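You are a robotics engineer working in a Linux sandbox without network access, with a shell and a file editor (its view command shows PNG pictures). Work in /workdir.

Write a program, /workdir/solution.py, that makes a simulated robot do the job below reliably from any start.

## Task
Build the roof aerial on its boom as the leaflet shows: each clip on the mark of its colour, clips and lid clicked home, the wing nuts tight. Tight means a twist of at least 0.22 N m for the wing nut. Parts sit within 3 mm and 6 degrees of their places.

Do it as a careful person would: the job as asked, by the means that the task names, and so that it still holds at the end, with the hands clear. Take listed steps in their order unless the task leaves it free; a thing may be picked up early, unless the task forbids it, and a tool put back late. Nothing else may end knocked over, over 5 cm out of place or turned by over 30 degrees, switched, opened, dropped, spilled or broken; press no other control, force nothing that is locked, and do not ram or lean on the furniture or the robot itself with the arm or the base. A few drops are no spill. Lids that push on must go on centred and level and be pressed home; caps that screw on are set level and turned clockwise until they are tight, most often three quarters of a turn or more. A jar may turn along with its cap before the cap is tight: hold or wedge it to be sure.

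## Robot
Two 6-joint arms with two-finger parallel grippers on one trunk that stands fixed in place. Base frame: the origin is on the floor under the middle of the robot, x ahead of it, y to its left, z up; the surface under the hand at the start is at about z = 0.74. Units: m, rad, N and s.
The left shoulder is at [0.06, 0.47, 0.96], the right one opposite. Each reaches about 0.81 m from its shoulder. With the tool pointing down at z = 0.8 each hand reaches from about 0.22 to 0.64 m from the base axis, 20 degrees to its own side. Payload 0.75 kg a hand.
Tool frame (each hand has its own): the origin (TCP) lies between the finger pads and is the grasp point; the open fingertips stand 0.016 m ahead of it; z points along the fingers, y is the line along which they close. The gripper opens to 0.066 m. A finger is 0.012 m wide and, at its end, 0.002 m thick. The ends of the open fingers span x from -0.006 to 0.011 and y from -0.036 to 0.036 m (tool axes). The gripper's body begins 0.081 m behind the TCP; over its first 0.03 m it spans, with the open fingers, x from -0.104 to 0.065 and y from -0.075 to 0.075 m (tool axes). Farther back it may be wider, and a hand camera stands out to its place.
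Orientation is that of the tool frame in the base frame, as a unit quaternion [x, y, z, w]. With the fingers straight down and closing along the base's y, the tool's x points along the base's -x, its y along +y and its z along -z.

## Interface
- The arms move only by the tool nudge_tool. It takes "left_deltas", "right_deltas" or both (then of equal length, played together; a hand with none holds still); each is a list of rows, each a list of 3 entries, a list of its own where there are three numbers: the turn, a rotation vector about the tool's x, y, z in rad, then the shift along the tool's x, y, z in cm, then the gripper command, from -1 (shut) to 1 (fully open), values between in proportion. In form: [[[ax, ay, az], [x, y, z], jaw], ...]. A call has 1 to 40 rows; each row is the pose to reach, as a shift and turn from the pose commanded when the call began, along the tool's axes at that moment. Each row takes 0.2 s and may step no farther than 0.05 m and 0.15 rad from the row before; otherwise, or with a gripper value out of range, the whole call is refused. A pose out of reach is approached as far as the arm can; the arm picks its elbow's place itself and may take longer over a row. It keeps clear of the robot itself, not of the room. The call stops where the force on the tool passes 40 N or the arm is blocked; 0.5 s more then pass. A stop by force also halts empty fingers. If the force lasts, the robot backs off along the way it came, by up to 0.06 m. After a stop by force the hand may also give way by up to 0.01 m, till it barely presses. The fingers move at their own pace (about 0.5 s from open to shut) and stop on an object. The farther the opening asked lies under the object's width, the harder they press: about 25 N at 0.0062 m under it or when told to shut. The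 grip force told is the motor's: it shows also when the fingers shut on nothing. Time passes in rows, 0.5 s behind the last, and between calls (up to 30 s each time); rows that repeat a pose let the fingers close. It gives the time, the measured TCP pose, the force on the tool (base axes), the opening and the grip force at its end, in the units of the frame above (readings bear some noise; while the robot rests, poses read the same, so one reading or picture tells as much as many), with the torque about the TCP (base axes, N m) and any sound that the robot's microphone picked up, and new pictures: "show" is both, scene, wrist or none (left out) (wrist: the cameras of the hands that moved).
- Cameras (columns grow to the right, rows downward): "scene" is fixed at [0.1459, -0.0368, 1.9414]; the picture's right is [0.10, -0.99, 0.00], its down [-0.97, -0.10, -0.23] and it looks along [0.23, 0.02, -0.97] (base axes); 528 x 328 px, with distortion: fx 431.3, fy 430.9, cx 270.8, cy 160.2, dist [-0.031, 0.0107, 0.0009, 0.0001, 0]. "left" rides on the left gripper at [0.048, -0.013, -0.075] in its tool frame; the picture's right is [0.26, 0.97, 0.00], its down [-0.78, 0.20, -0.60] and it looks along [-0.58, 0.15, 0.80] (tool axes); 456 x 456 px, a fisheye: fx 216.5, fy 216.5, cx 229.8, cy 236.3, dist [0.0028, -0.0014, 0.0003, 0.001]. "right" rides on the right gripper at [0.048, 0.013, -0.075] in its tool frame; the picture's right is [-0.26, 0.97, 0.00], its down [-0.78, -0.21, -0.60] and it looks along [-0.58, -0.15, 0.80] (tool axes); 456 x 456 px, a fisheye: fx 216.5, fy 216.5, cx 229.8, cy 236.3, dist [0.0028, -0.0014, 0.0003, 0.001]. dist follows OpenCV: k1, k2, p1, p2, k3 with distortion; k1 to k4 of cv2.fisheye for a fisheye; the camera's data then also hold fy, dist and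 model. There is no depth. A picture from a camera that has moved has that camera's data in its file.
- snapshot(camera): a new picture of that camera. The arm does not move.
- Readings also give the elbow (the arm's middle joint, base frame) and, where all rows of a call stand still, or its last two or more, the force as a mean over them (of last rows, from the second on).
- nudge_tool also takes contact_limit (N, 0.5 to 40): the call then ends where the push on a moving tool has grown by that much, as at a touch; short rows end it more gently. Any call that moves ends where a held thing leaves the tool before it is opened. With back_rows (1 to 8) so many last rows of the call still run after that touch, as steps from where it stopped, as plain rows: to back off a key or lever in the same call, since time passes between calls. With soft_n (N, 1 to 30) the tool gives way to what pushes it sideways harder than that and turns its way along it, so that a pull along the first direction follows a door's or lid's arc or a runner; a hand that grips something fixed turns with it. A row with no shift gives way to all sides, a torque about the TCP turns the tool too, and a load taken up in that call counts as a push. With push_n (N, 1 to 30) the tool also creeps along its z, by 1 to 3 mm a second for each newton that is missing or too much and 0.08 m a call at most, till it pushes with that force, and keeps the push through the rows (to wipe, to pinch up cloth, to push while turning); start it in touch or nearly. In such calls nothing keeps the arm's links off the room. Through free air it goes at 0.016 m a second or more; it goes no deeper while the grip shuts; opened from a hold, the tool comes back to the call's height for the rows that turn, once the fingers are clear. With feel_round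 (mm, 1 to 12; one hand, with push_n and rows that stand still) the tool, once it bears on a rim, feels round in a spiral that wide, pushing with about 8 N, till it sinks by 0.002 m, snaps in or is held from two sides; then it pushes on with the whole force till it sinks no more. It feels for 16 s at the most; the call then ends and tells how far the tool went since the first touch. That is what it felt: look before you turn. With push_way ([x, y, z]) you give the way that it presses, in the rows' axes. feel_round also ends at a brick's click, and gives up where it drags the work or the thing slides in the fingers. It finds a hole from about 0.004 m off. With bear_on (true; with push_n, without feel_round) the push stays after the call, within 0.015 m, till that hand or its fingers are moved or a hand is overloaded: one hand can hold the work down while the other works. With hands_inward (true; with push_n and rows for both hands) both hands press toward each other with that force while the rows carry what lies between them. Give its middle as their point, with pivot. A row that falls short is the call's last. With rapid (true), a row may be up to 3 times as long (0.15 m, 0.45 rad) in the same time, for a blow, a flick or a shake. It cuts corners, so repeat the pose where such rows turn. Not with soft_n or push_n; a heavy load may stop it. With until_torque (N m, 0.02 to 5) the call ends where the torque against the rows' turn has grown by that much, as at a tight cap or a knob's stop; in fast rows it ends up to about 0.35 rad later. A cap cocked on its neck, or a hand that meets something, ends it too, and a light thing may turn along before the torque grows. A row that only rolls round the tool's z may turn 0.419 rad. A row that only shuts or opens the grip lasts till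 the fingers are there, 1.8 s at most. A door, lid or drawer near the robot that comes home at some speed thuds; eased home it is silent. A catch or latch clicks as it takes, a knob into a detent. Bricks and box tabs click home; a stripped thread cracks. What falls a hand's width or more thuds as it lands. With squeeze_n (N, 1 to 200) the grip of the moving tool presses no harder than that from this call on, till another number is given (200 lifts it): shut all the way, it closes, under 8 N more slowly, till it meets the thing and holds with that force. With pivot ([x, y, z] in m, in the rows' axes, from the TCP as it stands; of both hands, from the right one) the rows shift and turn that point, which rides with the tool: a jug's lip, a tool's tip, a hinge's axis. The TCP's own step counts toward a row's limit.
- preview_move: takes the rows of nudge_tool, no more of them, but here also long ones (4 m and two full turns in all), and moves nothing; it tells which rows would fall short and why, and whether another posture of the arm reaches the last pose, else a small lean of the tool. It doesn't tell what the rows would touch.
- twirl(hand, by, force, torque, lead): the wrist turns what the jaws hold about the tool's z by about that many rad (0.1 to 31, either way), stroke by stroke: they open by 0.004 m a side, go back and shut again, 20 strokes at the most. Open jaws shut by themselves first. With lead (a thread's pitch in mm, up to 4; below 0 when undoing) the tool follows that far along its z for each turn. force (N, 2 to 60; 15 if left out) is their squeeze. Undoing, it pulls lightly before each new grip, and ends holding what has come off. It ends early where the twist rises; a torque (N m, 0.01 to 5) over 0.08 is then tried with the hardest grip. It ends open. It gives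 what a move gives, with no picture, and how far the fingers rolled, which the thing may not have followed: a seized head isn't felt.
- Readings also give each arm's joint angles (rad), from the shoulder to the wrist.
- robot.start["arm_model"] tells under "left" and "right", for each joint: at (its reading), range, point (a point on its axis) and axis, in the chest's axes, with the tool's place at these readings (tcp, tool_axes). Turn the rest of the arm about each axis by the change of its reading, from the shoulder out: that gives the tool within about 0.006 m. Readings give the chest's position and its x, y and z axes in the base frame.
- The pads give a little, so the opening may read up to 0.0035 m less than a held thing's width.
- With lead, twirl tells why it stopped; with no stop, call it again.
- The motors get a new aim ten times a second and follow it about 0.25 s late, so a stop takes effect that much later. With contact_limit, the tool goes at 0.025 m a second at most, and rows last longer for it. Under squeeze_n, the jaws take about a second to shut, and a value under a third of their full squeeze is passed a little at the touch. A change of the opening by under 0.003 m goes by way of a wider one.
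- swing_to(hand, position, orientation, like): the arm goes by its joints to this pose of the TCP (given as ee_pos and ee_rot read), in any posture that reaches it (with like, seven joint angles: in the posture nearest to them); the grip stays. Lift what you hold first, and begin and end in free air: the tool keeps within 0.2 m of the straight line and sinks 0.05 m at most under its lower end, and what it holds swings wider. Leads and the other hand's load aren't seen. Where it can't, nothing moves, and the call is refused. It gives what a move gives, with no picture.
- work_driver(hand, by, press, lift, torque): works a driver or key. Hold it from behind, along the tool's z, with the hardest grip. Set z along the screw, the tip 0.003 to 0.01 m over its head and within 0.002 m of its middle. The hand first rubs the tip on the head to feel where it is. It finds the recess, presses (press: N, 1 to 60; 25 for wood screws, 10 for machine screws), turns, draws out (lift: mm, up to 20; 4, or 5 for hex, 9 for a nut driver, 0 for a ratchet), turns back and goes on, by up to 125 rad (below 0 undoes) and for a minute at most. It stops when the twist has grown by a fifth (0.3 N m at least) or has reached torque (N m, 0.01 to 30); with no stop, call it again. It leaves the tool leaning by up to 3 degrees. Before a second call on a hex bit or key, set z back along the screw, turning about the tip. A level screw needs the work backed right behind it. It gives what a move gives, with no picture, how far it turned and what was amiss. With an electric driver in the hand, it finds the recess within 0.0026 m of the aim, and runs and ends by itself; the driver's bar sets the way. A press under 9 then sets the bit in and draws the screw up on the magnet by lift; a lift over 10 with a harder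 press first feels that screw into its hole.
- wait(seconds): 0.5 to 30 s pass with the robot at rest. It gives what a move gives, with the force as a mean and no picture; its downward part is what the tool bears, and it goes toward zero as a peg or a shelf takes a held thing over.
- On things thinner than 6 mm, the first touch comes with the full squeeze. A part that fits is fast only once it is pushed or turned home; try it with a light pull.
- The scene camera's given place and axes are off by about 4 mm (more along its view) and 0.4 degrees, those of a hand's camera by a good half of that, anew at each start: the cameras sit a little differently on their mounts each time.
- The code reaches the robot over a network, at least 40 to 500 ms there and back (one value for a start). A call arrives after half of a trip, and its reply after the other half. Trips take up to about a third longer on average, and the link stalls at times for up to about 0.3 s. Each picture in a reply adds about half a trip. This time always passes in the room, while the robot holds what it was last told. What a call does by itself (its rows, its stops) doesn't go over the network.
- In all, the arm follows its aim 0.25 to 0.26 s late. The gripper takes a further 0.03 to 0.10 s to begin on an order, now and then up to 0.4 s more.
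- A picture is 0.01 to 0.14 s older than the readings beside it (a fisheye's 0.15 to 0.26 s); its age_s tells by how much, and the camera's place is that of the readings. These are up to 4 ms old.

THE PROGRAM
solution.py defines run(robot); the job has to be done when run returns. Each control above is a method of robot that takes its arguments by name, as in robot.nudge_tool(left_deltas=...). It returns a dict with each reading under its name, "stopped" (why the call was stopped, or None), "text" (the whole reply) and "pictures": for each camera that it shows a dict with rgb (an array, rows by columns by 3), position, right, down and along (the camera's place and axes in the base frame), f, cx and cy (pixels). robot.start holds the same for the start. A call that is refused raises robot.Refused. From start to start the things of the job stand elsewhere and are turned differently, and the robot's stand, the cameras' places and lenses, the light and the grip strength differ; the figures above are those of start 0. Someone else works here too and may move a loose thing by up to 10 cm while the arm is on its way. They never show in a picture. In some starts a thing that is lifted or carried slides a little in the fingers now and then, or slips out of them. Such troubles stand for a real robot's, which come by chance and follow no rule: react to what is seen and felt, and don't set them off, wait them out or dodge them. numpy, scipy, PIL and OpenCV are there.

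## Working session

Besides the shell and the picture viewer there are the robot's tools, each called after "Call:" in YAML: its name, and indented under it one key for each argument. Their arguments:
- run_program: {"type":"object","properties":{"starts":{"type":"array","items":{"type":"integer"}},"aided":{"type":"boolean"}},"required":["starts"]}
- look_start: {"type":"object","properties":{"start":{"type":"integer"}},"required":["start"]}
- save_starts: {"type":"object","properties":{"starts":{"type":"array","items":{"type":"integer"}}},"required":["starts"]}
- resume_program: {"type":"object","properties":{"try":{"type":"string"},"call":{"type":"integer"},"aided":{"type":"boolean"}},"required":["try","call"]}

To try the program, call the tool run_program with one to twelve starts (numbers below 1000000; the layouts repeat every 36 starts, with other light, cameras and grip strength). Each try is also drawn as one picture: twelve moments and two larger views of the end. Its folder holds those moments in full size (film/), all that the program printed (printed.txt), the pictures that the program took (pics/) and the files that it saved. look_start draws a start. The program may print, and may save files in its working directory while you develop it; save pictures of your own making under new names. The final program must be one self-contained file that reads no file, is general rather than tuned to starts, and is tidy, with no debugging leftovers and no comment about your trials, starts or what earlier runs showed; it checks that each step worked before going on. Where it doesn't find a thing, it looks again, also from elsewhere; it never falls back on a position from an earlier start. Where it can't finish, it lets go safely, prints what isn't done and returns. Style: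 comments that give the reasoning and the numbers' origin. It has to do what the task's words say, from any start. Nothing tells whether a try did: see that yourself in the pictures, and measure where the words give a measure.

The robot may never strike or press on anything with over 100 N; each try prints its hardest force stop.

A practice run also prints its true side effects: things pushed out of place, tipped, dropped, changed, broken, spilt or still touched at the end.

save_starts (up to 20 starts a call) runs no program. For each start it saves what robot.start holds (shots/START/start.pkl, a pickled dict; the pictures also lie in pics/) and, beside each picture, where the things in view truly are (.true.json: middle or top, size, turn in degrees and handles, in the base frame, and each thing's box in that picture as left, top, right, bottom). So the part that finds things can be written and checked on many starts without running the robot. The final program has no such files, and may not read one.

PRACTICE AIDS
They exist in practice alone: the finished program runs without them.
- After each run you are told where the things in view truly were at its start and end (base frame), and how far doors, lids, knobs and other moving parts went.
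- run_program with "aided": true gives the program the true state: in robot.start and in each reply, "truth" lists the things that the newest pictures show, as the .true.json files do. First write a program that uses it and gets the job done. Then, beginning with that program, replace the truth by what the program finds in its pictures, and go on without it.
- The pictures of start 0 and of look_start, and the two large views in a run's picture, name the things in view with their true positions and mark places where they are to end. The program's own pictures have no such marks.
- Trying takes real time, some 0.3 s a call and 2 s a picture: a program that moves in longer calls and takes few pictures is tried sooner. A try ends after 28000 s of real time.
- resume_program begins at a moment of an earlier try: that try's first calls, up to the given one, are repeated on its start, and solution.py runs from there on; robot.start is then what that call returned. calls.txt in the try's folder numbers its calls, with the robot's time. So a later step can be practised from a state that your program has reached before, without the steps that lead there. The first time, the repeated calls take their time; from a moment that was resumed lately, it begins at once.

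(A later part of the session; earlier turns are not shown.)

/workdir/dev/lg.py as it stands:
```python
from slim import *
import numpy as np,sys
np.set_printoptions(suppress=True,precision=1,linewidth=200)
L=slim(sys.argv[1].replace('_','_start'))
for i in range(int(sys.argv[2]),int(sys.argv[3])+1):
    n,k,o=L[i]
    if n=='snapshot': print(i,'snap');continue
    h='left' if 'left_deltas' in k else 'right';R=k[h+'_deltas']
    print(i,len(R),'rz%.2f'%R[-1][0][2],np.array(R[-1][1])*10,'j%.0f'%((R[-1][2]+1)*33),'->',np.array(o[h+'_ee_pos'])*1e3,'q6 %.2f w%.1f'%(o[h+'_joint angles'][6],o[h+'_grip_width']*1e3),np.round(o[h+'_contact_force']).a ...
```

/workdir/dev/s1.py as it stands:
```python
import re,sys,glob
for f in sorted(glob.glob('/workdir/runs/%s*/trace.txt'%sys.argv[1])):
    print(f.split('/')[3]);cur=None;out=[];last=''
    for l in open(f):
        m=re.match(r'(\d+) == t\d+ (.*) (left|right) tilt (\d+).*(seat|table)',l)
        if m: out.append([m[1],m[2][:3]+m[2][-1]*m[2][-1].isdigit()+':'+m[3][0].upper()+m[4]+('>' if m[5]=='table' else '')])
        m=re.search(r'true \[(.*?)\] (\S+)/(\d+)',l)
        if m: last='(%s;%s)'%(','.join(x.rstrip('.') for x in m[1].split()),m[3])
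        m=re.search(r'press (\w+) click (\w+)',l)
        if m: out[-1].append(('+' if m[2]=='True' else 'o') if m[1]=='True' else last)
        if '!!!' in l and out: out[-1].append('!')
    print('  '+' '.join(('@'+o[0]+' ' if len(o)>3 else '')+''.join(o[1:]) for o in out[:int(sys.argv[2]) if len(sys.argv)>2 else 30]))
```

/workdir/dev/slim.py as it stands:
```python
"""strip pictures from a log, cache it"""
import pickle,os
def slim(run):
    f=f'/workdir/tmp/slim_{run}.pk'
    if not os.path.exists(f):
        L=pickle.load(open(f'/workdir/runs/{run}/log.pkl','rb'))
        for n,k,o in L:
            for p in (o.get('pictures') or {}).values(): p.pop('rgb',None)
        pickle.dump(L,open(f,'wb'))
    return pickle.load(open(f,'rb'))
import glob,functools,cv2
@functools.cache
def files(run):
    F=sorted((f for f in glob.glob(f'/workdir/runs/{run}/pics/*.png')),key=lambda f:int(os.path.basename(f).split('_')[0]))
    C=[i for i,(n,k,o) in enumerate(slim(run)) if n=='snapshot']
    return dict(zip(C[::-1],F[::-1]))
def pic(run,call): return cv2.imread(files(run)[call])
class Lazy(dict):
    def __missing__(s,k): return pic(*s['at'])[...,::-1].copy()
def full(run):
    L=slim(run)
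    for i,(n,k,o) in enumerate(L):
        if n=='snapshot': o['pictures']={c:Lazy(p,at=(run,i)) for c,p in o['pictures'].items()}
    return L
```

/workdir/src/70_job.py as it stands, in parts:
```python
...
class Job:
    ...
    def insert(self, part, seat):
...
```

```bash
cd /workdir && grep -n "wing nut" runs/024_start37/trace.txt | head; awk '/== t.*wing nut 1/{f=1} f' runs/024_start37/trace.txt | head -60 | cut -c1-170
```

```text
117:465 == t1111 wing nut 1 left tilt 0 w15 firm 1 slide 0 cost 0.5 seat
122:478 free_hand wing nut 1
125:485 == t1159 wing nut 1 left tilt 0 w15 firm 1 slide 0 cost 0.5 seat
154:583 == t1377 wing nut 2 left tilt 10 w15 firm 0 slide 0 cost 1.8 table [374. 222.] lean 0
159:601 == t1418 wing nut 2 left tilt 0 w15 firm 1 slide 0 cost 0.5 seat
187:704 == t1617 wing nut 3 right tilt 20 w15 firm 0 slide 0 cost 2.4 table [278. -66.] lean 0
192:724 == t1665 wing nut 3 left tilt 0 w15 firm 1 slide 0 cost 0.5 seat
197:737 free_hand wing nut 3
200:744 == t1718 wing nut 3 left tilt 0 w15 firm 1 slide 0 cost 0.5 seat
465 == t1111 wing nut 1 left tilt 0 w15 firm 1 slide 0 cost 0.5 seat
468   look free w23.1 boom 0.90 part 0.93 0.62 true [-132.  200.   11.] 53.0/0 err [-0.6  0.   0.2] 1/0 
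476   look held w13.9 boom 0.87 part 0.89 0.37 true [-132.  200.   50.] 54.0/0 err [-0.4  0.8  1.9] 0/0 
478   look held w13.9 boom 0.88 part 0.77 0.31 true [  1. 121.  97.] 150.0/1 err [-1.2  1.   1.1] 0/0 off [ 0.1 30.2  0.3]
478 !!! move it has slid in the fingers
478 free_hand wing nut 1
480   look held w13.9 boom 0.00 part 0.81 0.28 true [-139.  224.   37.] 120.0/0 err [-1.4  0.6  1.6] 0/1 
485   look free w22.8 boom 0.00 part 0.85 0.54 true [-138.  224.   11.] 119.0/0 err [-1.4  0.6  0.2] -0/0 
485 == t1159 wing nut 1 left tilt 0 w15 firm 1 slide 0 cost 0.5 seat
487   look free w22.8 boom 0.00 part 0.87 0.57 true [-138.  224.   11.] 119.0/0 err [-1.5  0.5  0.2] -1/0 
495   look held w13.9 boom 0.00 part 0.75 0.24 true [-139.  224.   50.] 119.0/0 err [-0.9  0.7  0. ] -0/0 
497   look held w13.9 boom 0.90 part 0.85 0.27 true [  0. 122.  97.] 151.0/1 err [-0.5  0.6 -0. ] -0/2 off [ 0.5 29.1  1.5]
499   look held w13.9 boom 0.93 part 0.69 0.12 true [  1. 121.  80.] 150.0/1 err [-1.1  1.2  0.7] 0/0 off [ 0.2 12.8  0.4]
503   roll 2.59 w13.9 at 2.39 tz 0.00 Fz 14 z 820.5
504   look held w13.9 boom 1.00 part 0.73 0.10 true [  0. 122.  74.] 3.0/1 err [0.4 0.7 0. ] -1/2 off [0.9 6.1 1.7]
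504   press True click False Fz [1.0, 8.1, 15.2, 14.2] [0.9 6.1 1.7]
509   roll 3.14 w13.9 at 2.38 tz 0.06 Fz -0 z 818.9
515   roll 3.14 w13.9 at 2.41 tz 0.03 Fz 8 z 817.4
521   roll 3.14 w13.9 at 2.40 tz 0.07 Fz -1 z 818.6
528   roll 3.14 w13.9 at 2.44 tz 0.02 Fz 4 z 818.8
533   roll 3.14 w13.5 at 2.43 tz 0.04 Fz -0 z 818.5
539   roll 3.14 w13.2 at 2.44 tz 0.03 Fz 6 z 818.8
544   roll 3.14 w12.9 at 2.44 tz 0.03 Fz 0 z 817.7
549   roll 3.14 w12.9 at 2.44 tz 0.05 Fz 6 z 819.8
556   roll 3.14 w12.9 at 2.44 tz 0.09 Fz 9 z 817.0
561   roll 3.14 w12.9 at 2.45 tz 0.06 Fz 4 z 818.5
566   roll 3.14 w12.9 at 2.45 tz 0.07 Fz -0 z 820.3
572   * None stopped in row 6 (left hand): the torque grew by the amount asked; the commanded
572   roll 3.14 w13.2 at 0.58 tz -0.19 Fz -0 z 816.7
573   roll 0.10 w12.9 at 0.63 tz 0.25 Fz -1 z 816.8
574   roll 0.10 w13.2 at 0.73 tz 0.33 Fz -4 z 816.8
575   roll 0.10 w13.5 at 0.82 tz 0.36 Fz -0 z 816.8
576   roll 0.10 w13.9 at 0.91 tz 0.45 Fz 2 z 816.8
577   roll 0.10 w13.9 at 1.00 tz 0.52 Fz 3 z 816.8
578   roll 0.10 w13.9 at 1.10 tz 0.62 Fz 4 z 816.8
579   tight [-0.19, 0.25, 0.33, 0.36, 0.45, 0.52, 0.62, 0.23]
583   look free w22.8 boom 0.86 part 0.71 0.18 true [  0. 122.  68.] 110.0/0 err [0.4 0.8 0.1] -10/5 off [1.2 0.3 5.1]
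583 == t1377 wing nut 2 left tilt 10 w15 firm 0 slide 0 cost 1.8 table [374. 222.] lean 0
585   look free w22.8 boom 0.00 part 0.87 0.56 true [ 80. 166.  11.] 77.0/0 err [-1.3  0.3 -0.3] 0/0 
594   look held w12.9 boom 0.80 part 0.82 0.37 true [ 80. 166.  51.] 77.0/0 err [-0.7  0.6  0.5] 0/0 
596   look held w12.9 boom 0.00 part 0.95 0.39 true [-59. 207.  40.] 164.0/0 err [-2.2 -0.   1. ] 0/1 
601   look free w23.1 boom 0.00 part 0.82 0.47 true [-58. 210.  11.] 164.0/0 err [-1.4 -0.6 -0. ] -0/0 
601 == t1418 wing nut 2 left tilt 0 w15 firm 1 slide 0 cost 0.5 seat
603   look free w23.1 boom 0.91 part 0.80 0.63 true [-58. 210.  11.] 164.0/0 err [-1.3 -0.3 -0. ] 0/0 
610   look held w13.9 boom 0.00 part 0.75 0.36 true [-59. 211.  49.] 164.0/1 err [-1.   0.1  0.5] 0/0 
612   look held w13.9 boom 0.90 part 0.83 0.50 true [  0. 179. 107.] 150.0/0 err [-0.4  0.6  0.5] 0/0 off [ 0.6 29.6  0.3]
618   look held w13.9 boom 0.83 part 0.78 0.40 true [  1. 180.  89.] 150.0/1 err [-0.8 -0.1 -0. ] 0/0 off [ 0.2 11.1  0.1]
622   roll 2.51 w13.9 at 2.39 tz 0.04 Fz 19 z 830.2
623   look held w13.9 boom 0.93 part 0.74 0.34 true [  2. 180.  84.] 7.0/3 err [-1.4  0.1  0.1] -0/0 off [0.6 6.2 0.5]
623   press True click False Fz [1.6, 8.7, 13.9, 18.8] [0.6 6.2 0.5]
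629   roll 3.14 w13.9 at 2.40 tz 0.05 Fz 0 z 828.9
634   roll 3.14 w13.9 at 2.40 tz 0.08 Fz 9 z 828.7
639   roll 3.14 w13.5 at 2.41 tz 0.05 Fz 0 z 827.4
645   roll 3.14 w12.9 at 2.42 tz 0.10 Fz 7 z 829.2
650   roll 3.14 w12.9 at 2.43 tz 0.03 Fz -0 z 827.1
656   roll 3.14 w12.9 at 2.44 tz 0.06 Fz 6 z 829.2
661   roll 3.14 w12.9 at 2.44 tz 0.09 Fz 1 z 827.9
670   roll 3.14 w12.9 at 2.46 tz 0.09 Fz 9 z 828.8
676   roll 3.14 w12.9 at 2.47 tz 0.06 Fz 0 z 827.4
682   roll 3.14 w12.9 at 2.49 tz 0.08 Fz 10 z 827.8
```

```bash
cd /workdir && ls runs/024_start37 | grep -v state; head -c 1500 runs/024_start37/printed.txt; cd dev; python3 s1.py 024 40
```

```text
calls.txt
film
film.png
log.pkl
pics
printed.txt
solution.py
trace.txt
Trying the wing nut 1 again: it has slid in the fingers.
Trying the wing nut 3 again: it has slid in the fingers.
calls 839 pics 137 cpu 415 wall 3046
024_start37
  red:R20+ gre:R0+ blu:R20> blu:R0+ pur:R0+ whi:R20+ lid:R20> ora:R10> ora:R0+ yel:R0+ dip:L0+ lid:L0o sad:L0o ref:L0o str:L0o win1:L0! win1:L0o win2:L10> win2:L0o win3:R20> win3:L0! win3:L0o
024_start41
  red:R0> @56 red:L0(0,0,53;3)(0,-1,53;2)(0,-1,53;3)(-1,0,53;3)(0,1,53;3)(0,0,53;2)(0,-1,53;3)(0,0,53;2)! red:L0+ ora:R10+ @270 yel:R30(4,-86,62;3)+ gre:R10+ @331 blu:R0(1,-173,54;1)+ pur:R20+ whi:R0+ lid:L0> win2:L0> dip:L0+ lid:L0+ sad:L10o @567 ref:L0(2,120,63;2)(2,118,64;1)o @617 str:L0(2,221,82;0)(3,218,82;0)o win1:L0o @776 win2:L0(0,180,84;0)(0,180,83;0)(1,180,83;0)(1,180,84;0)(1,180,84;0)(3,178,86;2)(1,175,86;3)(0,175,86;4)! @921 win2:L0(2,177,86;1)! @948 win2:L0(1,178,86;1)o win3:L10> win3:L0! win3:L0o
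024_start44
  red:R10+ ora:R0+ yel:R0+ blu:R10+ gre:R30+ pur:R0+ whi:R0+ lid:L10> dip:L20+ lid:L20+ sad:L0o win1:L10> ref:L20o str:L0o win1:L0o win2:L0o @667 win3:L0o!!
024_start46
  red:R30+ ora:R20> ora:R0+ yel:R0+ gre:R20+ pur:R0+ whi:R0+ lid:R10> blu:R14> blu:R0+ dip:L0+ lid:L10+ sad:L0o ref:L10o @458 str:L0(0,221,82;0)o @508 win1:L0(1,122,74;3)(1,122,74;0)(5,119,79;4)(1,122,74;0)(1,122,86;2)(2,121,86;4)(3,121,86;8)(2,121,86;3)! @670 win1:L0(-3,97,79;0)(-2,97,79;1)(-4,97,73;6)(-10,94,68;6)(-11,96,66;3)(-15,96,64;2)(-21,93,59;2)(-20,96,76;3)! @788 win1:L0o!!
024_start51
  red:R10+ ora:R0+ gre:R0+ blu:R0+ pur:R0+ whi:R14>! whi:R20> whi:R0+ lid:R10> yel:R0+ dip:L0+ lid:L0+ @416 sad:L10(2,220,83;1)o win1:L0> ref:L0o str:L10o win1:L0o win2:L20> @693 win2:L0o!!
024_start52
  red:R10! red:R10+ @83 ora:R0(1,-42,59;1)+ yel:R0+ blu:R0+ pur:R0+ whi:R0+ win1:R20> gre:R0+ dip:L0+ lid:L0+ sad:L0> sad:L0o win2:L0> ref:L0o str:L0o win1:L0! win1:L0o win2:L0! win2:L0o win3:L10> win3:L0o
024_start54
  ora:L20o yel:R41> yel:L30+ @134 gre:R30(2,-130,60;1)(1,-131,53;1)(1,-131,53;1)(0,-132,53;1)o @279 blu:R20(0,-175,53;4)(0,-177,53;4)(1,-175,53;3)(0,-174,53;3)(-1,-176,53;3)(4,-175,62;3)(0,-176,53;3)(0,-170,54;3)! @441 blu:R20(0,-175,53;3)(0,-176,53;3)(0,-175,53;3)(0,-174,53;3)(0,-176,53;3)(0,-172,54;3)(1,-175,53;3)(0,-174,53;3)! @623 blu:R20(0,-176,52;3)(0,-175,52;3)(0,-172,58;3)(0,-175,52;3)(0,-175,52;3)(0,-175,52;3)(0,-175,52;3)(0,-175,52;3)! @812 blu:R20(0,-177,55;3)(0,-175,55;4)(0,-172,55;3)(0,-175,55;3)(0,-177,55;3)(0,-175,55;3)(0,-176,55;3)(0,-171,59;3)! @997 blu:R20(0,-175,52;3)(0,-176,52;4)(0,-175,53;3)(0,-175,52;4)(0,-176,52;4)(0,-175,53;3)(0,-176,52;3)(0,-175,53;3)! @1184 blu:R20(0,-175,52;3)(0,-175,52;3)(0,-176,52;3)(0,-175,52;3)(1,-175,52;3)(0,-175,52;3)(1,-175,53;2)(0,-175,53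;2)! @1392 blu:R20(0,-175,56;3)(0,-175,53;3)(0,-176,53;3)(0,-174,59;3)(0,-175,53;3)(0,-175,53;3)(0,-175,53;3)(0,-175,53;3)! @1606 blu:R20(0,-175,53;3)(0,-176,53;3)(0,-176,53;3)(0,-175,53;3)(0,-176,53;3)(0,-175,53;3)(0,-177,53;3)(0,-176,53;3)! whi:R36>! whi:R48> @1833 pur:R10(0,-221,53;2)(1,-219,53;1)(1,-218,53;1)(0,-218,53;2)(1,-219,53;2)(0,-221,53;2)(-1,-221,53;5)(1,-218,53;2)! @2036 pur:R10(1,-219,53;1)(0,-220,53;5)(1,-220,53;1)(0,-218,53;2)(1,-219,53;2)(0,-219,53;5)(0,-220,53;6)(0,-219,53;5)! @2258 pur:R10(-1,-220,51;4)(0,-220,51;4)(0,-220,51;2)(0,-220,51;1)(1,-223,54;1)(0,-219,52;5)(3,-222,62;5)(0,-219,52;5)! @2472 pur:R10(2,-219,62;5)(0,-220,54;5)(0,-220,54;4)(0,-220,54;4)(0,-219,54;5)(0,-219,54;5)(2,-220,62;5)(0,-218,54;5)! @2679 pur:R10(0,-218,53;4)(0,-218,61;4)(0,-220,53;4)(0,-220,53;4)(0,-220,53;5)(3,-217,62;5)(0,-220,53;4)(3,-216,62;4)! @2835 pur:R10(0,-220,54;4)(0,-218,54;5)(0,-220,54;5)(0,-219,54;5)(0,-218,54;6)(0,-219,54;5)(0,-219,60;5)(0,-217,54;5)! @3026 pur:R10(-1,-220,55;4)(0,-219,55;4)(0,-219,55;4)(0,-218,55;4)(0,-218,55;5)(0,-219,55;5)(0,-223,55;4)(0,-219,55;5)! @3219 pur:R10(0,-219,52;5)(0,-219,53;5)(0,-219,53;5)(0,-219,53;5)(0,-219,53;5)(0,-219,53;5)(0,-220,53;5)(0,-219,53;5)! @3427 pur:R10(0,-219,52;4)(0,-220,52;4)(0,-220,52;5)(0,-219,52;5)(0,-220,52;5)(0,-219,52;5)(0,-219,52;5)(0,-219,52;5)! @3620 pur:R10(0,-218,54;4)(-1,-221,54;5)(-1,-220,54;4)(0,-217,54;5)(0,-221,54;5)(0,-220,54;5)(0,-221,54;5)(0,-217,54;5)! @3823 pur:R10(-1,-220,53;4)(4,-218,62;1)(0,-220,54;4)(0,-219,54;5)(0,-220,54;4)(0,-218,54;5)(0,-220,54;4)(0,-218,54;5)! @3997 pur:R10(-1,-220,53;1)(0,-219,53;4)(0,-219,53;4)(-1,-219,53;4)(0,-219,53;4)(0,-219,53;4)(0,-218,53;1)(0,-218,53;4)! @4222 pur:R10(0,-219,55;4)(0,-220,56;4)(0,-219,55;4)(-1,-218,56;4)(0,-219,56;5)(0,-219,56;4)(0,-220,56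;4)(0,-216,56;5)! @4408 pur:R10(0,-218,55;5)(0,-220,55;4)(0,-219,55;4)(0,-218,55;4)(0,-219,55;4)(0,-218,55;5)(0,-220,55;4)(0,-217,55;5)!!
024_start57
  red:R0> red:L10! red:L30+ ora:R30+ yel:R10+ gre:R0+ pur:R0+ whi:R30> whi:R0+ lid:R40> blu:R0+ dip:L0+ lid:R0> @414 lid:L0(0,60,80;1)(0,60,80;1)o sad:L10> sad:L0! sad:L180> sad:L20
```

```bash
cd /workdir/dev && python3 lg.py 024_37 497 530; echo; python3 lg.py 024_44 680 712
```

```text
497 snap
498 4 rz0.01 [-0.1  0.7 17. ] j0 -> [434.9 133.7 829.1] q6 0.19 w13.9 [-3  3  0] [-0.06, -0.03, 0.04]  
499 snap
500 3 rz-0.00 [2.  0.8 6.6] j0 -> [435.4 133.6 825. ] q6 0.19 w13.9 [0 0 1] [0.01, 0.11, -0.01]  
501 2 rz-0.00 [-0.1  0.2  4. ] j0 -> [435.2 133.9 822.7] q6 0.19 w13.9 [-2  1  8] [0.03, 0.15, -0.03]  
502 2 rz-0.00 [-0.1  0.2  4. ] j0 -> [435.3 133.9 822.6] q6 0.19 w13.9 [-4  4 15] [0.16, 0.21, 0.06]  
503 9 rz2.59 [0. 0. 0.] j0 -> [436.  133.7 822.1] q6 -2.39 w13.9 [-3  3 14] [0.02, 0.03, 0.0]  
504 snap
505 4 rz0.00 [0. 0. 0.] j43 -> [436.6 133.2 817.7] q6 -2.40 w42.9 [ 1 -1  2] [0.02, 0.11, 0.02]  
506 8 rz-3.14 [0. 0. 0.] j43 -> [436.2 133.7 816. ] q6 0.73 w42.9 [-1  0  1] [0.02, 0.03, 0.01]  
507 3 rz0.00 [ -3.5  -3.5 -24.9] j43 -> [436.9 133.7 820.4] q6 0.74 w42.9 [ 4 -4 -1] [0.04, 0.07, 0.0]  
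508 4 rz0.00 [0. 0. 0.] j0 -> [436.2 134.4 820.5] q6 0.74 w13.9 [ 3 -2  0] [-0.16, -0.2, 0.0]  
509 11 rz3.14 [0. 0. 0.] j0 -> [434.4 133.8 820.7] q6 -2.38 w13.9 [ 1 -2  0] [-0.06, 0.19, 0.06]  
510 4 rz0.00 [0. 0. 0.] j43 -> [434.7 133.9 821.2] q6 -2.39 w42.9 [ 2 -2 -2] [0.03, 0.02, 0.01]  
511 8 rz-3.14 [0. 0. 0.] j43 -> [435.4 134.4 822. ] q6 0.73 w42.9 [ 1 -2 -2] [0.04, 0.03, -0.03]  
512 3 rz0.00 [ 3.3  3.8 21.8] j43 -> [436.6 132.8 820.2] q6 0.74 w42.9 [ 0 -1  1] [0.12, 0.07, -0.02]  
513 3 rz0.01 [ 1.6  1.5 -0. ] j43 -> [436.  133.5 819.2] q6 0.73 w42.9 [0 1 2] [-0.09, -0.09, 0.0]  
514 4 rz0.00 [0. 0. 0.] j0 -> [435.1 134.1 819. ] q6 0.73 w13.9 [-2  1  2] [-0.18, -0.23, 0.02]  
515 11 rz3.14 [0. 0. 0.] j0 -> [435.1 134.2 818.6] q6 -2.41 w13.9 [-1  0  8] [-0.07, -0.06, 0.03]  
516 4 rz0.00 [0. 0. 0.] j43 -> [435.1 134.6 818.4] q6 -2.41 w42.9 [-1  1  1] [-0.03, -0.04, 0.02]  
517 8 rz-3.14 [0. 0. 0.] j43 -> [434.6 135.  818.2] q6 0.72 w42.9 [-2  2  1] [-0.01, -0.03, 0.02]  
518 3 rz0.01 [ -3.9  -7.  -22.2] j43 -> [437.4 133.2 819.8] q6 0.72 w42.9 [ 5 -3 -2] [0.05, 0.11, -0.02]  
519 3 rz-0.00 [ 1.6  1.4 -0. ] j43 -> [436.9 133.1 820.1] q6 0.73 w42.9 [ 3 -2 -2] [-0.09, -0.12, 0.05]  
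520 4 rz0.00 [0. 0. 0.] j0 -> [436.5 134.3 820.2] q6 0.73 w13.9 [ 1 -2  0] [-0.08, -0.09, 0.04]  
521 11 rz3.14 [0. 0. 0.] j0 -> [434.1 133.9 820. ] q6 -2.40 w13.9 [ 0  1 -1] [-0.18, -0.07, 0.07]  
522 4 rz0.00 [0. 0. 0.] j43 -> [434.4 133.8 820.5] q6 -2.41 w42.6 [ 1 -1 -2] [-0.05, 0.06, 0.02]  
523 8 rz-3.14 [0. 0. 0.] j43 -> [434.2 133.9 821.2] q6 0.72 w42.6 [ 3 -2 -1] [0.07, 0.1, -0.03]  
524 3 rz-0.00 [-2.   2.4 18.4] j43 -> [436.9 132.1 820.8] q6 0.72 w42.6 [-4  3  1] [0.05, 0.05, 0.0]  
525 3 rz0.01 [ 0.5  2.7 -0. ] j43 -> [438.5 133.7 821. ] q6 0.72 w42.6 [-1  0  1] [0.04, 0.04, 0.06]  
526 3 rz0.01 [ 3.2 -0.5 -0. ] j43 -> [436.3 134.1 820.6] q6 0.70 w42.6 [-3  2  0] [-0.03, -0.11, -0.02]  
527 4 rz0.00 [0. 0. 0.] j0 -> [435.9 133.9 820.7] q6 0.70 w13.9 [-2  3  1] [0.01, -0.17, 0.03]  
528 11 rz3.14 [0. 0. 0.] j0 -> [435.  133.7 820.3] q6 -2.44 w13.9 [-5  3  4] [-0.14, -0.09, 0.02]  
529 4 rz0.00 [0. 0. 0.] j43 -> [435.4 134.1 820.2] q6 -2.44 w42.6 [-1  2  1] [-0.01, 0.09, 0.01]  
530 8 rz-3.14 [0. 0. 0.] j43 -> [435.8 133.5 819.8] q6 0.69 w42.6 [ 1 -1  1] [0.03, 0.01, 0.03]  

680 2 rz-0.00 [-0.2  0.5  4. ] j0 -> [484.  228.7 836.9] q6 -0.01 w13.9 [0 0 1] [0.03, 0.1, 0.02]  
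681 2 rz-0.00 [-0.2  0.5  4. ] j0 -> [484.6 229.  834.4] q6 -0.01 w13.9 [-1  1 12] [0.06, 0.16, -0.02]  
682 2 rz-0.00 [-0.2  0.5  4. ] j0 -> [485.5 228.9 834.1] q6 -0.01 w13.9 [-2  2 15] [0.09, 0.16, -0.03]  
683 2 rz-0.00 [-0.2  0.5  4. ] j0 -> [486.1 228.7 833.3] q6 -0.01 w13.9 [-3  2 17] [0.07, 0.15, -0.03]  
684 8 rz2.39 [0. 0. 0.] j0 -> [485.3 228.7 832.2] q6 -2.38 w13.9 [-8  5 13] [0.03, 0.02, 0.02]  
685 snap
686 4 rz0.00 [0. 0. 0.] j43 -> [485.  230.4 825.7] q6 -2.40 w42.4 [-3  3  7] [-0.12, 0.03, 0.0]  
687 8 rz-3.14 [0. 0. 0.] j43 -> [465.9 227.9 821.6] q6 0.58 w41.8 [-6  6  6] [-0.24, -0.14, -0.07]  row 8 (
688 6 rz0.01 [-19.9  -4.4 -23.9] j43 -> [469.1 227.9 823.2] q6 0.54 w40.9 [-23   9  -6] [0.17, 0.41, -0.36]  
689 3 rz-0.03 [-13.2  -1.  -12.9] j43 -> [470.2 227.  822.5] q6 0.53 w39.4 [-34  12   3] [0.08, 0.71, -0.82]  
690 2 rz-0.03 [-12.4   0.3 -12.4] j43 -> [470.4 227.1 822.3] q6 0.54 w40.0 [-28   6   3] [0.62, 1.8, -1.04]  
691 3 rz-0.02 [-11.6  -0.8 -13.2] j43 -> [469.  228.8 823.1] q6 0.53 w42.1 [-7  6  2] [-0.09, -0.04, -0.09]  row 3 (
692 4 rz0.00 [0. 0. 0.] j50 -> [468.9 231.9 823.2] q6 0.53 w48.8 [-8  8  7] [-0.24, -0.04, -0.19]  
693 6 rz0.01 [  0.4  -3.3 -30.6] j50 -> [470.3 228.5 838.2] q6 0.54 w50.3 [-1  1 -2] [-0.06, -0.1, -0.02]  
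694 3 rz0.00 [  2.4  -1.2 -14.8] j50 -> [469.8 228.3 853.8] q6 0.55 w50.3 [-1  1 -3] [-0.06, -0.1, -0.02]  
695 12 rz0.05 [  99.8  211.8 -104.4] j50 -> [362.6 432.7 963.8] q6 0.08 w50.3 [4 0 0] [-0.06, -0.1, 0.04]  
696 4 rz0.00 [0. 0. 0.] j66 -> [362.1 433.6 963.9] q6 0.08 w66.0 [5 0 0] [-0.05, 0.01, 0.02]  
697 snap
698 9 rz-0.01 [  12.4 -155.7   20.7] j66 -> [357.  279.1 964.2] q6 0.54 w66.0 [-4  2 -1] [0.02, -0.09, 0.02]  
699 snap
700 9 rz0.01 [   9.5 -153.8   11.6] j66 -> [359.4 123.3 965.1] q6 0.85 w66.0 [-4  4 -2] [-0.08, -0.06, 0.02]  
701 snap
702 7 rz0.02 [-90.8  -1.5  -9.7] j66 -> [448.7 125.4 964.8] q6 0.73 w66.0 [-6  5 -1] [-0.06, -0.09, 0.01]  
703 snap
704 8 rz0.34 [-79.9  -1.1 -24.1] j66 -> [531.3 127.8 961.4] q6 0.34 w66.0 [ 5 -4  0] [-0.05, 0.09, -0.01]  
705 snap
706 9 rz-0.17 [ 41.7 149.4 -23.5] j66 -> [533.4 285.4 959.4] q6 0.23 w66.0 [ 6 -3  0] [0.05, 0.1, 0.0]  
707 snap
708 8 rz-0.16 [ 15.6 154.5 -21.3] j66 -> [529.7 442.6 959.9] q6 0.04 w66.0 [4 0 0] [0.0, -0.01, 0.03]  
709 snap
710 10 rz-0.02 [ 207.1   -6.1 -107.1] j66 -> [ 300.8  431.1 1002.7] q6 0.11 w66.0 [4 1 0] [-0.02, -0.08, 0.01]  
711 18 rz0.81 [-216.7  387.2  124.8] j24 -> [489.9 -51.1 861.5] q6 1.54 w23.8 [-5 -6  0] [-0.07, 0.11, 0.04]  
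712 4 rz0.00 [0. 0. 0.] j66 -> [489.9 -50.5 861.1] q6 1.54 w65.5 [-5 -4  1] [-0.04, 0.0, 0.01]  
```

```bash
cd /workdir && for r in 37 41 44 46 51 52; do echo "-- $r"; awk '/== t.*wing nut/{f=1} /== t.*(saddle|refl|strap|dir|lid|dip)/{f=0} f&&/press/{print p2 " || " p1; } {p2=p1; p1=$0}' runs/024_start$r/trace.txt | sed -e 's/boom [0-9.]* //g' -e 's/  */ /g' | cut -c1-230 | head -16; done
```

```text
-- 37
-- 41
-- 44
-- 46
-- 51
-- 52
```

```bash
cd /workdir && cat dev/v2.py dev/ev.py dev/sim.py | head -150; python3 - <<'E'
import sys; sys.path.insert(0,'/workdir/dev')
from slim import *
L=slim('024_start37')
print(L[572][2]['text'][:900])
L=slim('024_start44')
print(L[687][2]['stopped'])
E
```

```text
from ev import *
from multiprocessing import Pool
def one(a):
    exec(os.environ.get('X',''),solution.__dict__)
    run,_,last=a.partition(':');R=[];P={}
    def f(i,job,p,e,t,B):
        kind=('held' if job.off_seat(p)[0]>.01 else 'hover' if job.off_seat(p)[1]>.008 else 'down') if job.arm.held else 'seated' if p.carrier else 'free';F=solution.FITS[p]
        if job.arm.held:
            loc=apply(inv(job.arm.hand.pose)@job.room.boom.pose@inv(true_pose(B)),np.array(t['centre']))*1e3
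            if 'l' in P and norm(loc-P['l'])>3 and os.environ.get('V'):print(run,i,p.name,'moved in hand',loc-P['l'])
            P['l']=loc
        else:P.clear()
        R.append((p.name.rstrip(' 123').split()[-1],kind,e,F.support,F.contrast,run,i))
    rerun(run.replace('_','_start'),f,0,int(last or 10**9));return R
if __name__=='__main__':
    R=sum(Pool(2).map(one,sys.argv[1:],1),[]);pickle.dump(R,open('../tmp/v2.pk','wb'))
    for key in sorted({r[:2] for r in R}):
        if key[1] in os.environ.get('K','hover seated'):
            E=np.array([r[2] for r in R if r[:2]==key]);S=np.array([r[3:5] for r in R if r[:2]==key])
            print('%-9s %-6s'%key,len(E),'mean',E.mean(0),'sd',E.std(0),'max',abs(E).max(0),'min %.2f %.2f'%tuple(S.min(0)))
"""Re-runs the filter on a logged run, whatever the control flow was."""
from rp import *
import re,glob
class Stub:
    Refused=Exception
    def __init__(s,L):s.L=L;s.start=L[0][2];s.i=0
    def snapshot(s,**k):return s.L[s.i][2]
def rerun(run,on_look,first=0,last=10**9):
    L=Replay(run).L;R=Stub(L);job=Job(R);room=job.room;D=f'/workdir/runs/{run}/'
    N=sorted(int(f[len(D)+5:-3]) for f in glob.glob(D+'state*.pk'));S=lambda n:pickle.load(open(D+f'state{n}.pk','rb'))
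    n0=max([N[0]]+[n for n in N if n<=first]);load(job,S(n0));E=collections.defaultdict(list)
    for l in open(D+'trace.txt'):E[int(l.split()[0])].append(l)
    B=None
    for i,(n,k,o) in enumerate(L[:last+1]):
        R.i=i
        if o.get('pictures'):B=next((t for t in o.get('truth',[]) if 'boom' in t['name']),B)
        if i<n0:continue
        if n=='nudge_tool' and i>n0:
            h='left' if 'left_deltas' in k else 'right';arm=job.arm=job.arms[h=='right'];arm.take_readings(o);arm.hand.read(arm.angles);jaw=k[h+'_deltas'][-1][2]
            arm.clicked|='snap' in str(o.get('heard'))
            if jaw==-1 and not arm.held:
                rel=inv(part.pose)@arm.hand.pose;arm.grip=min(part.grips,key=lambda g:norm(step_between(g.pose,rel)*(1,1,1,.05,.05,.05))+g.cost*1e-5);arm.held=part;arm.clicked=False;job.note_held(part)
            if jaw>-1 and arm.held:
                arm.held=None
                if job.off_seat(part)[0]<.01:job.note_on_boom(part)
                else:part.lay(pose((*part.pose[:2,3],TABLE),(0,0,np.arctan2(part.pose[1,0],part.pose[0,0]))))
        for l in E[i]:
            if ' == ' in l:
                part=next(p for p in room.parts if f' {p.name} ' in l);j2=Job.__new__(Job);s=S(i);d=s['things'][1+room.parts.index(part)];p=nudged(d['anchor'],s['values'][part.slot])
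                if not d['carrier'] and apart(p,part.pose)>.01:part.lay(p)
            elif ' press ' in l:room.boom.loosen(solution.BOOM_PLAY)
            elif ('look ' in l.lower()) and i>n0:
                if job.arm.held:
                    if job.arm.opening<.002:continue
                    try:job.look_at_held()
                    except Setback:pass
                elif part.carrier:job.check_seat(part)
                else:job.look(part,part.slipping(1.5,2))
                c=apply(part.pose,(part.shape.low+part.shape.high)/2);t=min((t for t in o['truth'] if t['name'].endswith(part.name.rstrip(' 123'))),key=lambda t:norm(t['centre']-c),default=None)
                if t:
                    r=apply(inv(true_pose(B)),np.array(t['centre']))
                    e=np.r_[(apply(inv(room.boom.pose),c)-r)*1e3,(np.arctan2(part.pose[1,0],part.pose[0,0])/DEGREE-t['yaw'])%180-90,np.arccos(min(1,part.pose[2,2]))/DEGREE-t['tilt']]
                    on_look(i,job,part,e,t,B)
"""Ideal kinematic dry run of the planner on true layouts."""
from rp import *
import os
def layout(s):
    f=f'/workdir/tmp/truth{s}.pk'
    if os.path.exists(f): return pickle.load(open(f,'rb'))
    return truth0(s)
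class Fake:
    def __init__(s): s.start=pickle.load(open('/workdir/shots/0/start.pkl','rb'))
def follow(a,W,pace=0):
    if np.isnan(W).any(): raise Setback('out of reach')
    a.angles=np.array(W[-1]);a.hand.read(a.angles)
def set_opening(a,o): a.asked_opening=min(o,.066);a.opening=a.asked_opening or a.grip.width
Arm.follow=follow;Arm.set_opening=set_opening
Arm.lower=lambda a,f:a.slide(raised(a.hand.pose,.01-f))
def seek(j,p):
    up=p.pose[2,:3];ax=int(abs(up[0])>abs(up[1]));a=5*round(np.degrees(np.arctan2(-up[0] if ax else up[1],up[2]))/5);q=p.pose@inv(p.leaning(ax,a));q[2,3]=TABLE;r=p.tips_to(ax,a);p.lay(q@p.leaning(ax,r));p.found=True;OUT.append('(%d:%d>%d)'%(ax,a,r))
Job.seek=seek
Job.look=lambda *a:True;Job.press=lambda *a:True
Job.screw=lambda j,n:0
OUT=[]
_route=Terrain.route
def route(t,a,g):
    r=_route(t,a,g);W=[a.angles]+r;P=np.array([a.hand.pose_at(q) for x,y in zip(W,W[1:]) for q in np.linspace(x,y,int(norm((x-y)*SWEEP)/.005)+2)])
    h=t.hits_hand(P,a.opening,0)
    if a.held:h|=t.hits(P@a.held.local,a.held.cloud,0)
    if h.any(): OUT.append('ROUTEHIT%s/%d'%(np.flatnonzero(h)[[0,-1]],len(h)))
    return r
Terrain.route=route
_move=Job.move
def move(j,p,take,ch):
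    OUT.append('%s:%s%d%s%s'%(p.name[:3] if 'nut' not in p.name else 'n'+p.name[-1],take.arm.name[0].upper(),round(np.degrees(np.arccos(-take.grip.pose[2,2]))),'' if take.grip.firm else 'w%d'%round(take.grip.width*1e3),'s%d'%len(take.way_out) if len(take.way_out) else ''));_move(j,p,take,ch)
    if not p.fitted: OUT[-1]+='>'
Job.move=move
def setup(s,seed=0):
    T=[t for t in layout(s) if 'size' in t];job=Job(Fake());room=job.room
    b=[t for t in T if 'boom' in t['name']]
    if not b: return None
    bx,by=b[0]['centre'][:2];rest=list(T)
    for th in [room.boom]+room.parts:
        t=next((t for t in rest if t['name'].endswith(th.name.rstrip(' 123'))),None)
        if t: rest.remove(t);p=true_pose(t);p[2,3]=TABLE;th.put(None,p,doubt(1,1));th.found=True
        else: th.fitted=th.found=True
    cov=np.ones(GRID.shape[:2],np.float32);L=[t for t in T if 'leaf' in t['name'] and t['centre'][1]<by+.3]
    def rect(c,yaw,x0,x1,hy): q=(GRID-c)@about_z(yaw)[:2,:2];return (q[...,0]>x0)&(q[...,0]<x1)&(abs(q[...,1])<hy)
    if L: m=rect(L[0]['centre'][:2],np.radians(L[0]['yaw']+90),-.0775,1,.21)
    else:
        tk=room.taken(.012);m=next(m for dx in (.16,.175,.19,.21,.25,.3) for dy in (0,.03,-.03,.06,-.06,.09) if not((m:=rect((bx+dx,by+dy),0,0,1,.21))&tk).any())
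    cov[m|rect((bx+.274,by+.58),0,-.0775,1,.21)|rect((bx,by+.66),0,-.047,.1,.08)|(GRID[...,0]>bx+.36)]=0
    for p in room.parts:p.found=not p.fitted
    solution.plan_view=lambda *a:cov;room.chart([]);room.parts=[p for p in room.parts if p.found];job.survey=lambda:None
    for a in job.arms:a.follow([a.hand.angles_for(parking(a))])
    if seed:
        rng=np.random.default_rng(seed)
        for p in rng.permutation([p for p in room.parts if p.found])[:5]:
            free=(widened(Terrain(room,[p]).tall,.008)==0)&room.bench
            for _ in range(30):
                a=rng.uniform(0,7);q=pose(rng.uniform(.04,.1)*np.array([np.cos(a),np.sin(a),0]))@p.pose@about_z(rng.normal(0,.4))
                if free[cells(apply(q,p.cloud))].all() and min(norm(q[:2,3]-shoulder(h)[:2]) for h in HANDS)<.72: p.put(None,q,doubt(1,1));break
    return job
if __name__=='__main__':
    for s in map(int,sys.argv[1:]):
        job=setup(s%36,s//36);OUT.clear();t0=time.time()
        if not job: continue
        try: job.build();r='ok'
        except (DeadEnd,Setback) as e: r='FAIL %s'%e
        print(s,r,'%ds'%(time.time()-t0),len(OUT),' '.join(o for o in OUT if os.environ.get('V') or o[-2:] not in('L0','R0')),flush=True)
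clock: 1364.6
left_ee_pos: [0.4359, 0.1324, 0.819]
left_ee_rot: [0.588, 0.809, -0.028, -0.003]
left_contact_force: [1.3, -0.2, -0.5]
left_torque: [0.02, 0.04, -0.19]
left_grip_width: 0.0132
left_finger_force: 33.2
left_joint angles: [0.71, 0.693, 0.0, 1.344, 0.061, 1.108, -0.576]
left_elbow: [0.24, 0.3149, 1.153]
right_ee_pos: [0.2932, -0.4435, 0.9989]
right_ee_rot: [-0.03, 1.0, -0.003, -0.009]
right_contact_force: [0.0, 0.2, -0.5]
right_torque: [-0.04, 0.01, 0.0]
right_grip_width: 0.0238
right_finger_force: 0.1
right_joint angles: [0.117, -0.375, 0.0, 2.155, -0.003, 1.384, 0.058]
right_elbow: [0.0062, -0.4759, 1.261]
left joints allow a turn about the tool's z of: [2.443, -3.491]
chest position: [0.0001, -0.0001, 0.9599]
chest axes: [[1.0, 0.0, 0.0], [0.0, 1.0, 0.0], [0.0, 0.0, 1.0]]
stopped in row 6 (left hand): the torque grew by the amount asked; the commanded pose is now the measure
stopped in row 8 (left hand): the force on the tool passed its limit at 47 N (the readings are from after the stop); the commanded pose is now the measured one
```

```bash
cd /workdir && for r in 37 41 44 46 51 52; do echo "-- $r"; awk '/== t/{f=0} /== t.*wing nut/{f=1} f&&/press/{print p2 " || " p1; } {p2=p1; p1=$0}' runs/024_start$r/trace.txt | sed -e 's/boom [0-9.]* //g' -e 's/  */ /g' -e 's/look held//g' -e 's/part//g'| cut -c1-200 | head -13; done
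```

```text
-- 37
503 roll 2.59 w13.9 at 2.39 tz 0.00 Fz 14 z 820.5 || 504  w13.9  0.73 0.10 true [ 0. 122. 74.] 3.0/1 err [0.4 0.7 0. ] -1/2 off [0.9 6.1 1.7]
622 roll 2.51 w13.9 at 2.39 tz 0.04 Fz 19 z 830.2 || 623  w13.9  0.74 0.34 true [ 2. 180. 84.] 7.0/3 err [-1.4 0.1 0.1] -0/0 off [0.6 6.2 0.5]
763 roll 2.33 w13.9 at 2.38 tz 0.02 Fz 18 z 830.1 || 764  w13.9  0.74 0.21 true [ 2. 264. 84.] -162.0/3 err [-0.3 -0.1 -1.4] -1/1 off [1.5 4.7 1.1]
-- 41
695 roll 2.51 w13.8 at 2.39 tz 0.03 Fz 13 z 821.7 || 696  w13.8  0.76 0.17 true [ 1. 121. 74.] 5.0/0 err [-1.1 1.5 -1.1] 1/1 off [0.3 5. 1.2]
804 roll 2.43 w12.9 at 2.39 tz 0.08 Fz 5 z 828.8 || 805 BADLOOK held w12.9  0.36 0.09 true [ 0. 180. 84.] -144.0/0 err [ 1.7 0.6 -2. ] -24/1 off [2. 4.1 1. ]
817 roll 2.42 w12.9 at 2.39 tz 0.09 Fz 11 z 827.9 || 818 BADLOOK held w12.9  0.35 0.08 true [ 0. 180. 83.] -145.0/0 err [ 1.2 0.9 -2.5] -23/2 off [1.7 2.6 1.4]
836 roll 2.43 w12.9 at 2.39 tz 0.06 Fz 13 z 826.5 || 837 BADLOOK held w12.9  0.26 0.08 true [ 1. 180. 83.] -146.0/0 err [ 0.4 0.7 -3.5] -23/2 off [1.9 1.6 1.7]
851 roll 2.42 w12.9 at 2.39 tz 0.05 Fz 12 z 825.7 || 852 BADLOOK held w12.9  0.31 0.10 true [ 1. 180. 84.] -145.0/0 err [ 0.7 0.8 -4.8] -23/2 off [2.1 1.3 1.5]
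865 roll 2.43 w12.9 at 2.39 tz 0.05 Fz 16 z 823.4 || 866 BADLOOK held w12.9  0.32 0.05 true [ 1. 180. 84.] -145.0/0 err [ 0.9 0.8 -7.6] -24/2 off [ 2.4 -1.4 1.9]
883 roll 2.42 w12.9 at 2.38 tz 0.05 Fz 8 z 825.8 || 884 BADLOOK held w12.9  0.21 -0.07 true [ 3. 178. 86.] -146.0/2 err [ 1.4 0.7 -6.9] -22/2 off [5. 1.2 2.3]
888 BADLOOK held w12.9  0.36 0.00 true [ 1. 177. 97.] -7.0/2 err [-0.8 1.5 -6.9] -22/0 off [ 1.5 12.2 0.1] || 893 BADLOOK held w12.9  0.27 0.06 true [ 1. 175. 86.] -7.0/3 err [-0.6 1.8 -6.8] -22/1 off
912 roll 2.43 w12.9 at 2.39 tz 0.08 Fz 16 z 825.3 || 913 BADLOOK held w12.9  0.28 0.05 true [ 0. 175. 86.] -145.0/4 err [ 1.4 1.3 -7. ] -24/3 off [4.3 1.2 3. ]
935  w13.8  0.81 0.51 true [ 0. 178. 91.] -27.0/1 err [0.7 1.6 1.4] -1/1 off [ 0.8 14.5 0.8] || 939  w13.8  0.89 0.48 true [ 2. 177. 86.] -27.0/1 err [0.3 1. 1.6] -1/1 off [3. 9.7 0.8]
966  w13.8  0.85 0.48 true [ 0. 179. 87.] -29.0/0 err [0. 1.2 1.8] -0/0 off [ 0.2 10.9 0.5] || 969  w13.8  0.86 0.45 true [ 1. 178. 86.] -29.0/1 err [0.4 1.4 1.4] -0/0 off [1.5 9.5 0.1]
978 roll 2.40 w13.8 at 2.38 tz 0.02 Fz 14 z 828.7 || 979  w13.8  0.81 0.27 true [ 1. 181. 84.] -165.0/2 err [ 0.1 -0.6 -0.9] -1/1 off [1. 5.2 1.1]
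1133 roll 2.23 w13.8 at 2.39 tz 0.03 Fz 13 z 829.0 || 1134  w13.8  0.85 0.27 true [ 0. 264. 84.] -156.0/1 err [ 1.7 0.3 -1.5] -1/1 off [1.9 4.6 0.8]
-- 44
464 roll 2.62 w13.9 at 2.38 tz 0.04 Fz 5 z 818.6 || 465  w13.9  0.80 0.16 true [ 0. 122. 74.] 2.0/1 err [ 0.1 0.2 -1.6] -1/1 off [0.4 4.5 0.9]
580 roll 2.53 w13.9 at 2.39 tz 0.00 Fz 7 z 830.0 || 581  w13.9  0.92 0.41 true [ 1. 180. 84.] 7.0/1 err [-0.1 0.6 -0.2] -1/1 off [1. 5.9 0.9]
684 roll 2.39 w13.9 at 2.38 tz 0.02 Fz 13 z 828.0 || 685  w13.9  0.79 0.26 true [ 1. 264. 84.] -162.0/1 err [-0.8 0.1 -1.8] -2/1 off [0.1 4.3 1.2]
-- 46
528 roll 2.15 w13.2 at 2.39 tz 0.08 Fz 10 z 814.7 || 529 BADLOOK held w13.2  0.38 0.07 true [ 1. 122. 74.] -159.0/3 err [-2.1 0.6 -6. ] -24/1 off [1.2 0.1 0.7]
539 roll 2.16 w13.2 at 1.90 tz -0.09 Fz 3 z 813.3 || 540 BADLOOK held w13.2  0.30 0.02 true [ 1. 122. 74.] -131.0/0 err [-2.4 -0.7 -8.7] -24/1 off [ 1.5 -2.6 0.5]
553 roll 2.13 w13.2 at 2.39 tz 0.03 Fz 1 z 819.6 || 554 BADLOOK held w13.2  0.31 -0.02 true [ 5. 119. 79.] -160.0/4 err [-2.3 0. -7.6] -22/1 off [4.2 3.5 1.1]
565 roll 2.15 w13.2 at 2.39 tz 0.20 Fz 16 z 812.7 || 566 BADLOOK held w13.2  0.24 -0.04 true [ 1. 122. 74.] -159.0/0 err [-1.9 0.1 -8.7] -23/0 off [ 0.8 -2.6 0.3]
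582 BADLOOK held w13.0  0.39 -0.01 true [ 1. 121. 89.] -38.0/2 err [ -3.2 0.5 -11.1] -22/0 off [ 2.3 10. 0.5] || 585 BADLOOK held w13.0  0.21 -0.02 true [ 1. 122. 86.] -38.0/2 err [ -4.2 -1.3 -10.2] -
617 BADLOOK held w13.3  0.33 0.03 true [ 2. 122. 90.] -39.0/5 err [-1.3 0.8 -9.5] -22/1 off [ 1.2 12.6 1. ] || 621 BADLOOK held w13.3  0.32 -0.00 true [ 2. 121. 86.] -39.0/4 err [ -2.6 0.6 -10.2] -22/
646 roll 2.14 w13.2 at 2.38 tz 0.14 Fz 11 z 825.8 || 647 BADLOOK held w13.2  0.34 0.01 true [ 3. 121. 86.] -161.0/8 err [ 0.4 2.6 -9. ] -21/1 off [3.9 9.1 0.9]
661 roll 2.15 w13.2 at 2.39 tz 0.07 Fz 6 z 824.6 || 662 BADLOOK held w13.2  0.27 0.00 true [ 2. 121. 86.] -159.0/3 err [ -0.6 3.3 -14.1] -23/1 off [2.9 4. 0.9]
683 BADLOOK held w13.9  0.84 0.08 true [-1. 96. 81.] -59.0/0 err [ 1.5 26.2 -1.7] -1/0 off [ 0.8 11.4 0.2] || 686  w13.9  0.76 0.14 true [-3. 97. 79.] -60.0/0 err [ 3.9 24.9 -1.3] 1/4 off [0.9 9.8 4.3
690  w13.9  0.85 0.13 true [-3. 97. 80.] -59.0/1 err [ 2.8 25.1 -0.8] -1/0 off [ 0.1 11.3 0.5] || 693  w13.9  0.95 0.16 true [-2. 97. 79.] -60.0/1 err [ 2.6 24.3 -1.1] 0/1 off [ 1.2 10. 0.4]
710 roll 2.16 w13.2 at 1.12 tz 0.02 Fz -1 z 818.3 || 711 BADLOOK held w13.2  0.43 0.02 true [-4. 97. 73.] -90.0/6 err [ 4.5 24.1 -2.5] -20/0 off [1.1 2.6 0.2]
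724 roll 2.15 w13.0 at 2.38 tz 0.05 Fz 2 z 814.5 || 725 BADLOOK held w13.0  0.35 0.09 true [-10. 94. 68.] -161.0/6 err [ 7.2 26.4 -1.3] -21/0 off [ 3.3 -1.2 0.3]
739 roll 2.16 w13.0 at 2.38 tz 0.11 Fz 11 z 811.7 || 740 BADLOOK held w13.0  0.30 0.10 true [-11. 96. 66.] -159.0/3 err [12.9 28. -2.1] -23/1 off [ 2.9 -4. 0.9]
-- 51
579 roll 2.59 w13.7 at 2.39 tz 0.07 Fz 10 z 819.7 || 580  w13.7  0.82 0.19 true [ 0. 122. 74.] 0.0/0 err [-0.2 0.5 -1.1] 2/1 off [0.5 5. 1. ]
719 roll 2.50 w13.7 at 2.39 tz 0.03 Fz 13 z 829.7 || 720  w13.7  0.87 0.27 true [ 0. 180. 83.] -173.0/0 err [-0.1 0.5 -0. ] -0/1 off [0.5 5.1 1.3]
-- 52
517 roll 2.59 w13.8 at 2.38 tz 0.13 Fz 18 z 820.1 || 518  w13.8  0.91 0.25 true [ 1. 122. 74.] -177.0/0 err [-0.5 0.8 -0.1] -1/2 off [1. 6. 1.4]
652 roll 2.51 w13.8 at 2.39 tz 0.04 Fz 12 z 829.9 || 653  w13.8  0.91 0.39 true [ 1. 180. 84.] 7.0/1 err [-0.2 0.4 0. ] -1/1 off [1.2 6.1 1.3]
776 roll 2.33 w13.8 at 2.40 tz 0.05 Fz 18 z 830.1 || 777  w13.8  0.93 0.34 true [ 1. 264. 84.] -162.0/2 err [ 1.3 0.6 -0.3] -2/1 off [2.6 5.8 1. ]
```

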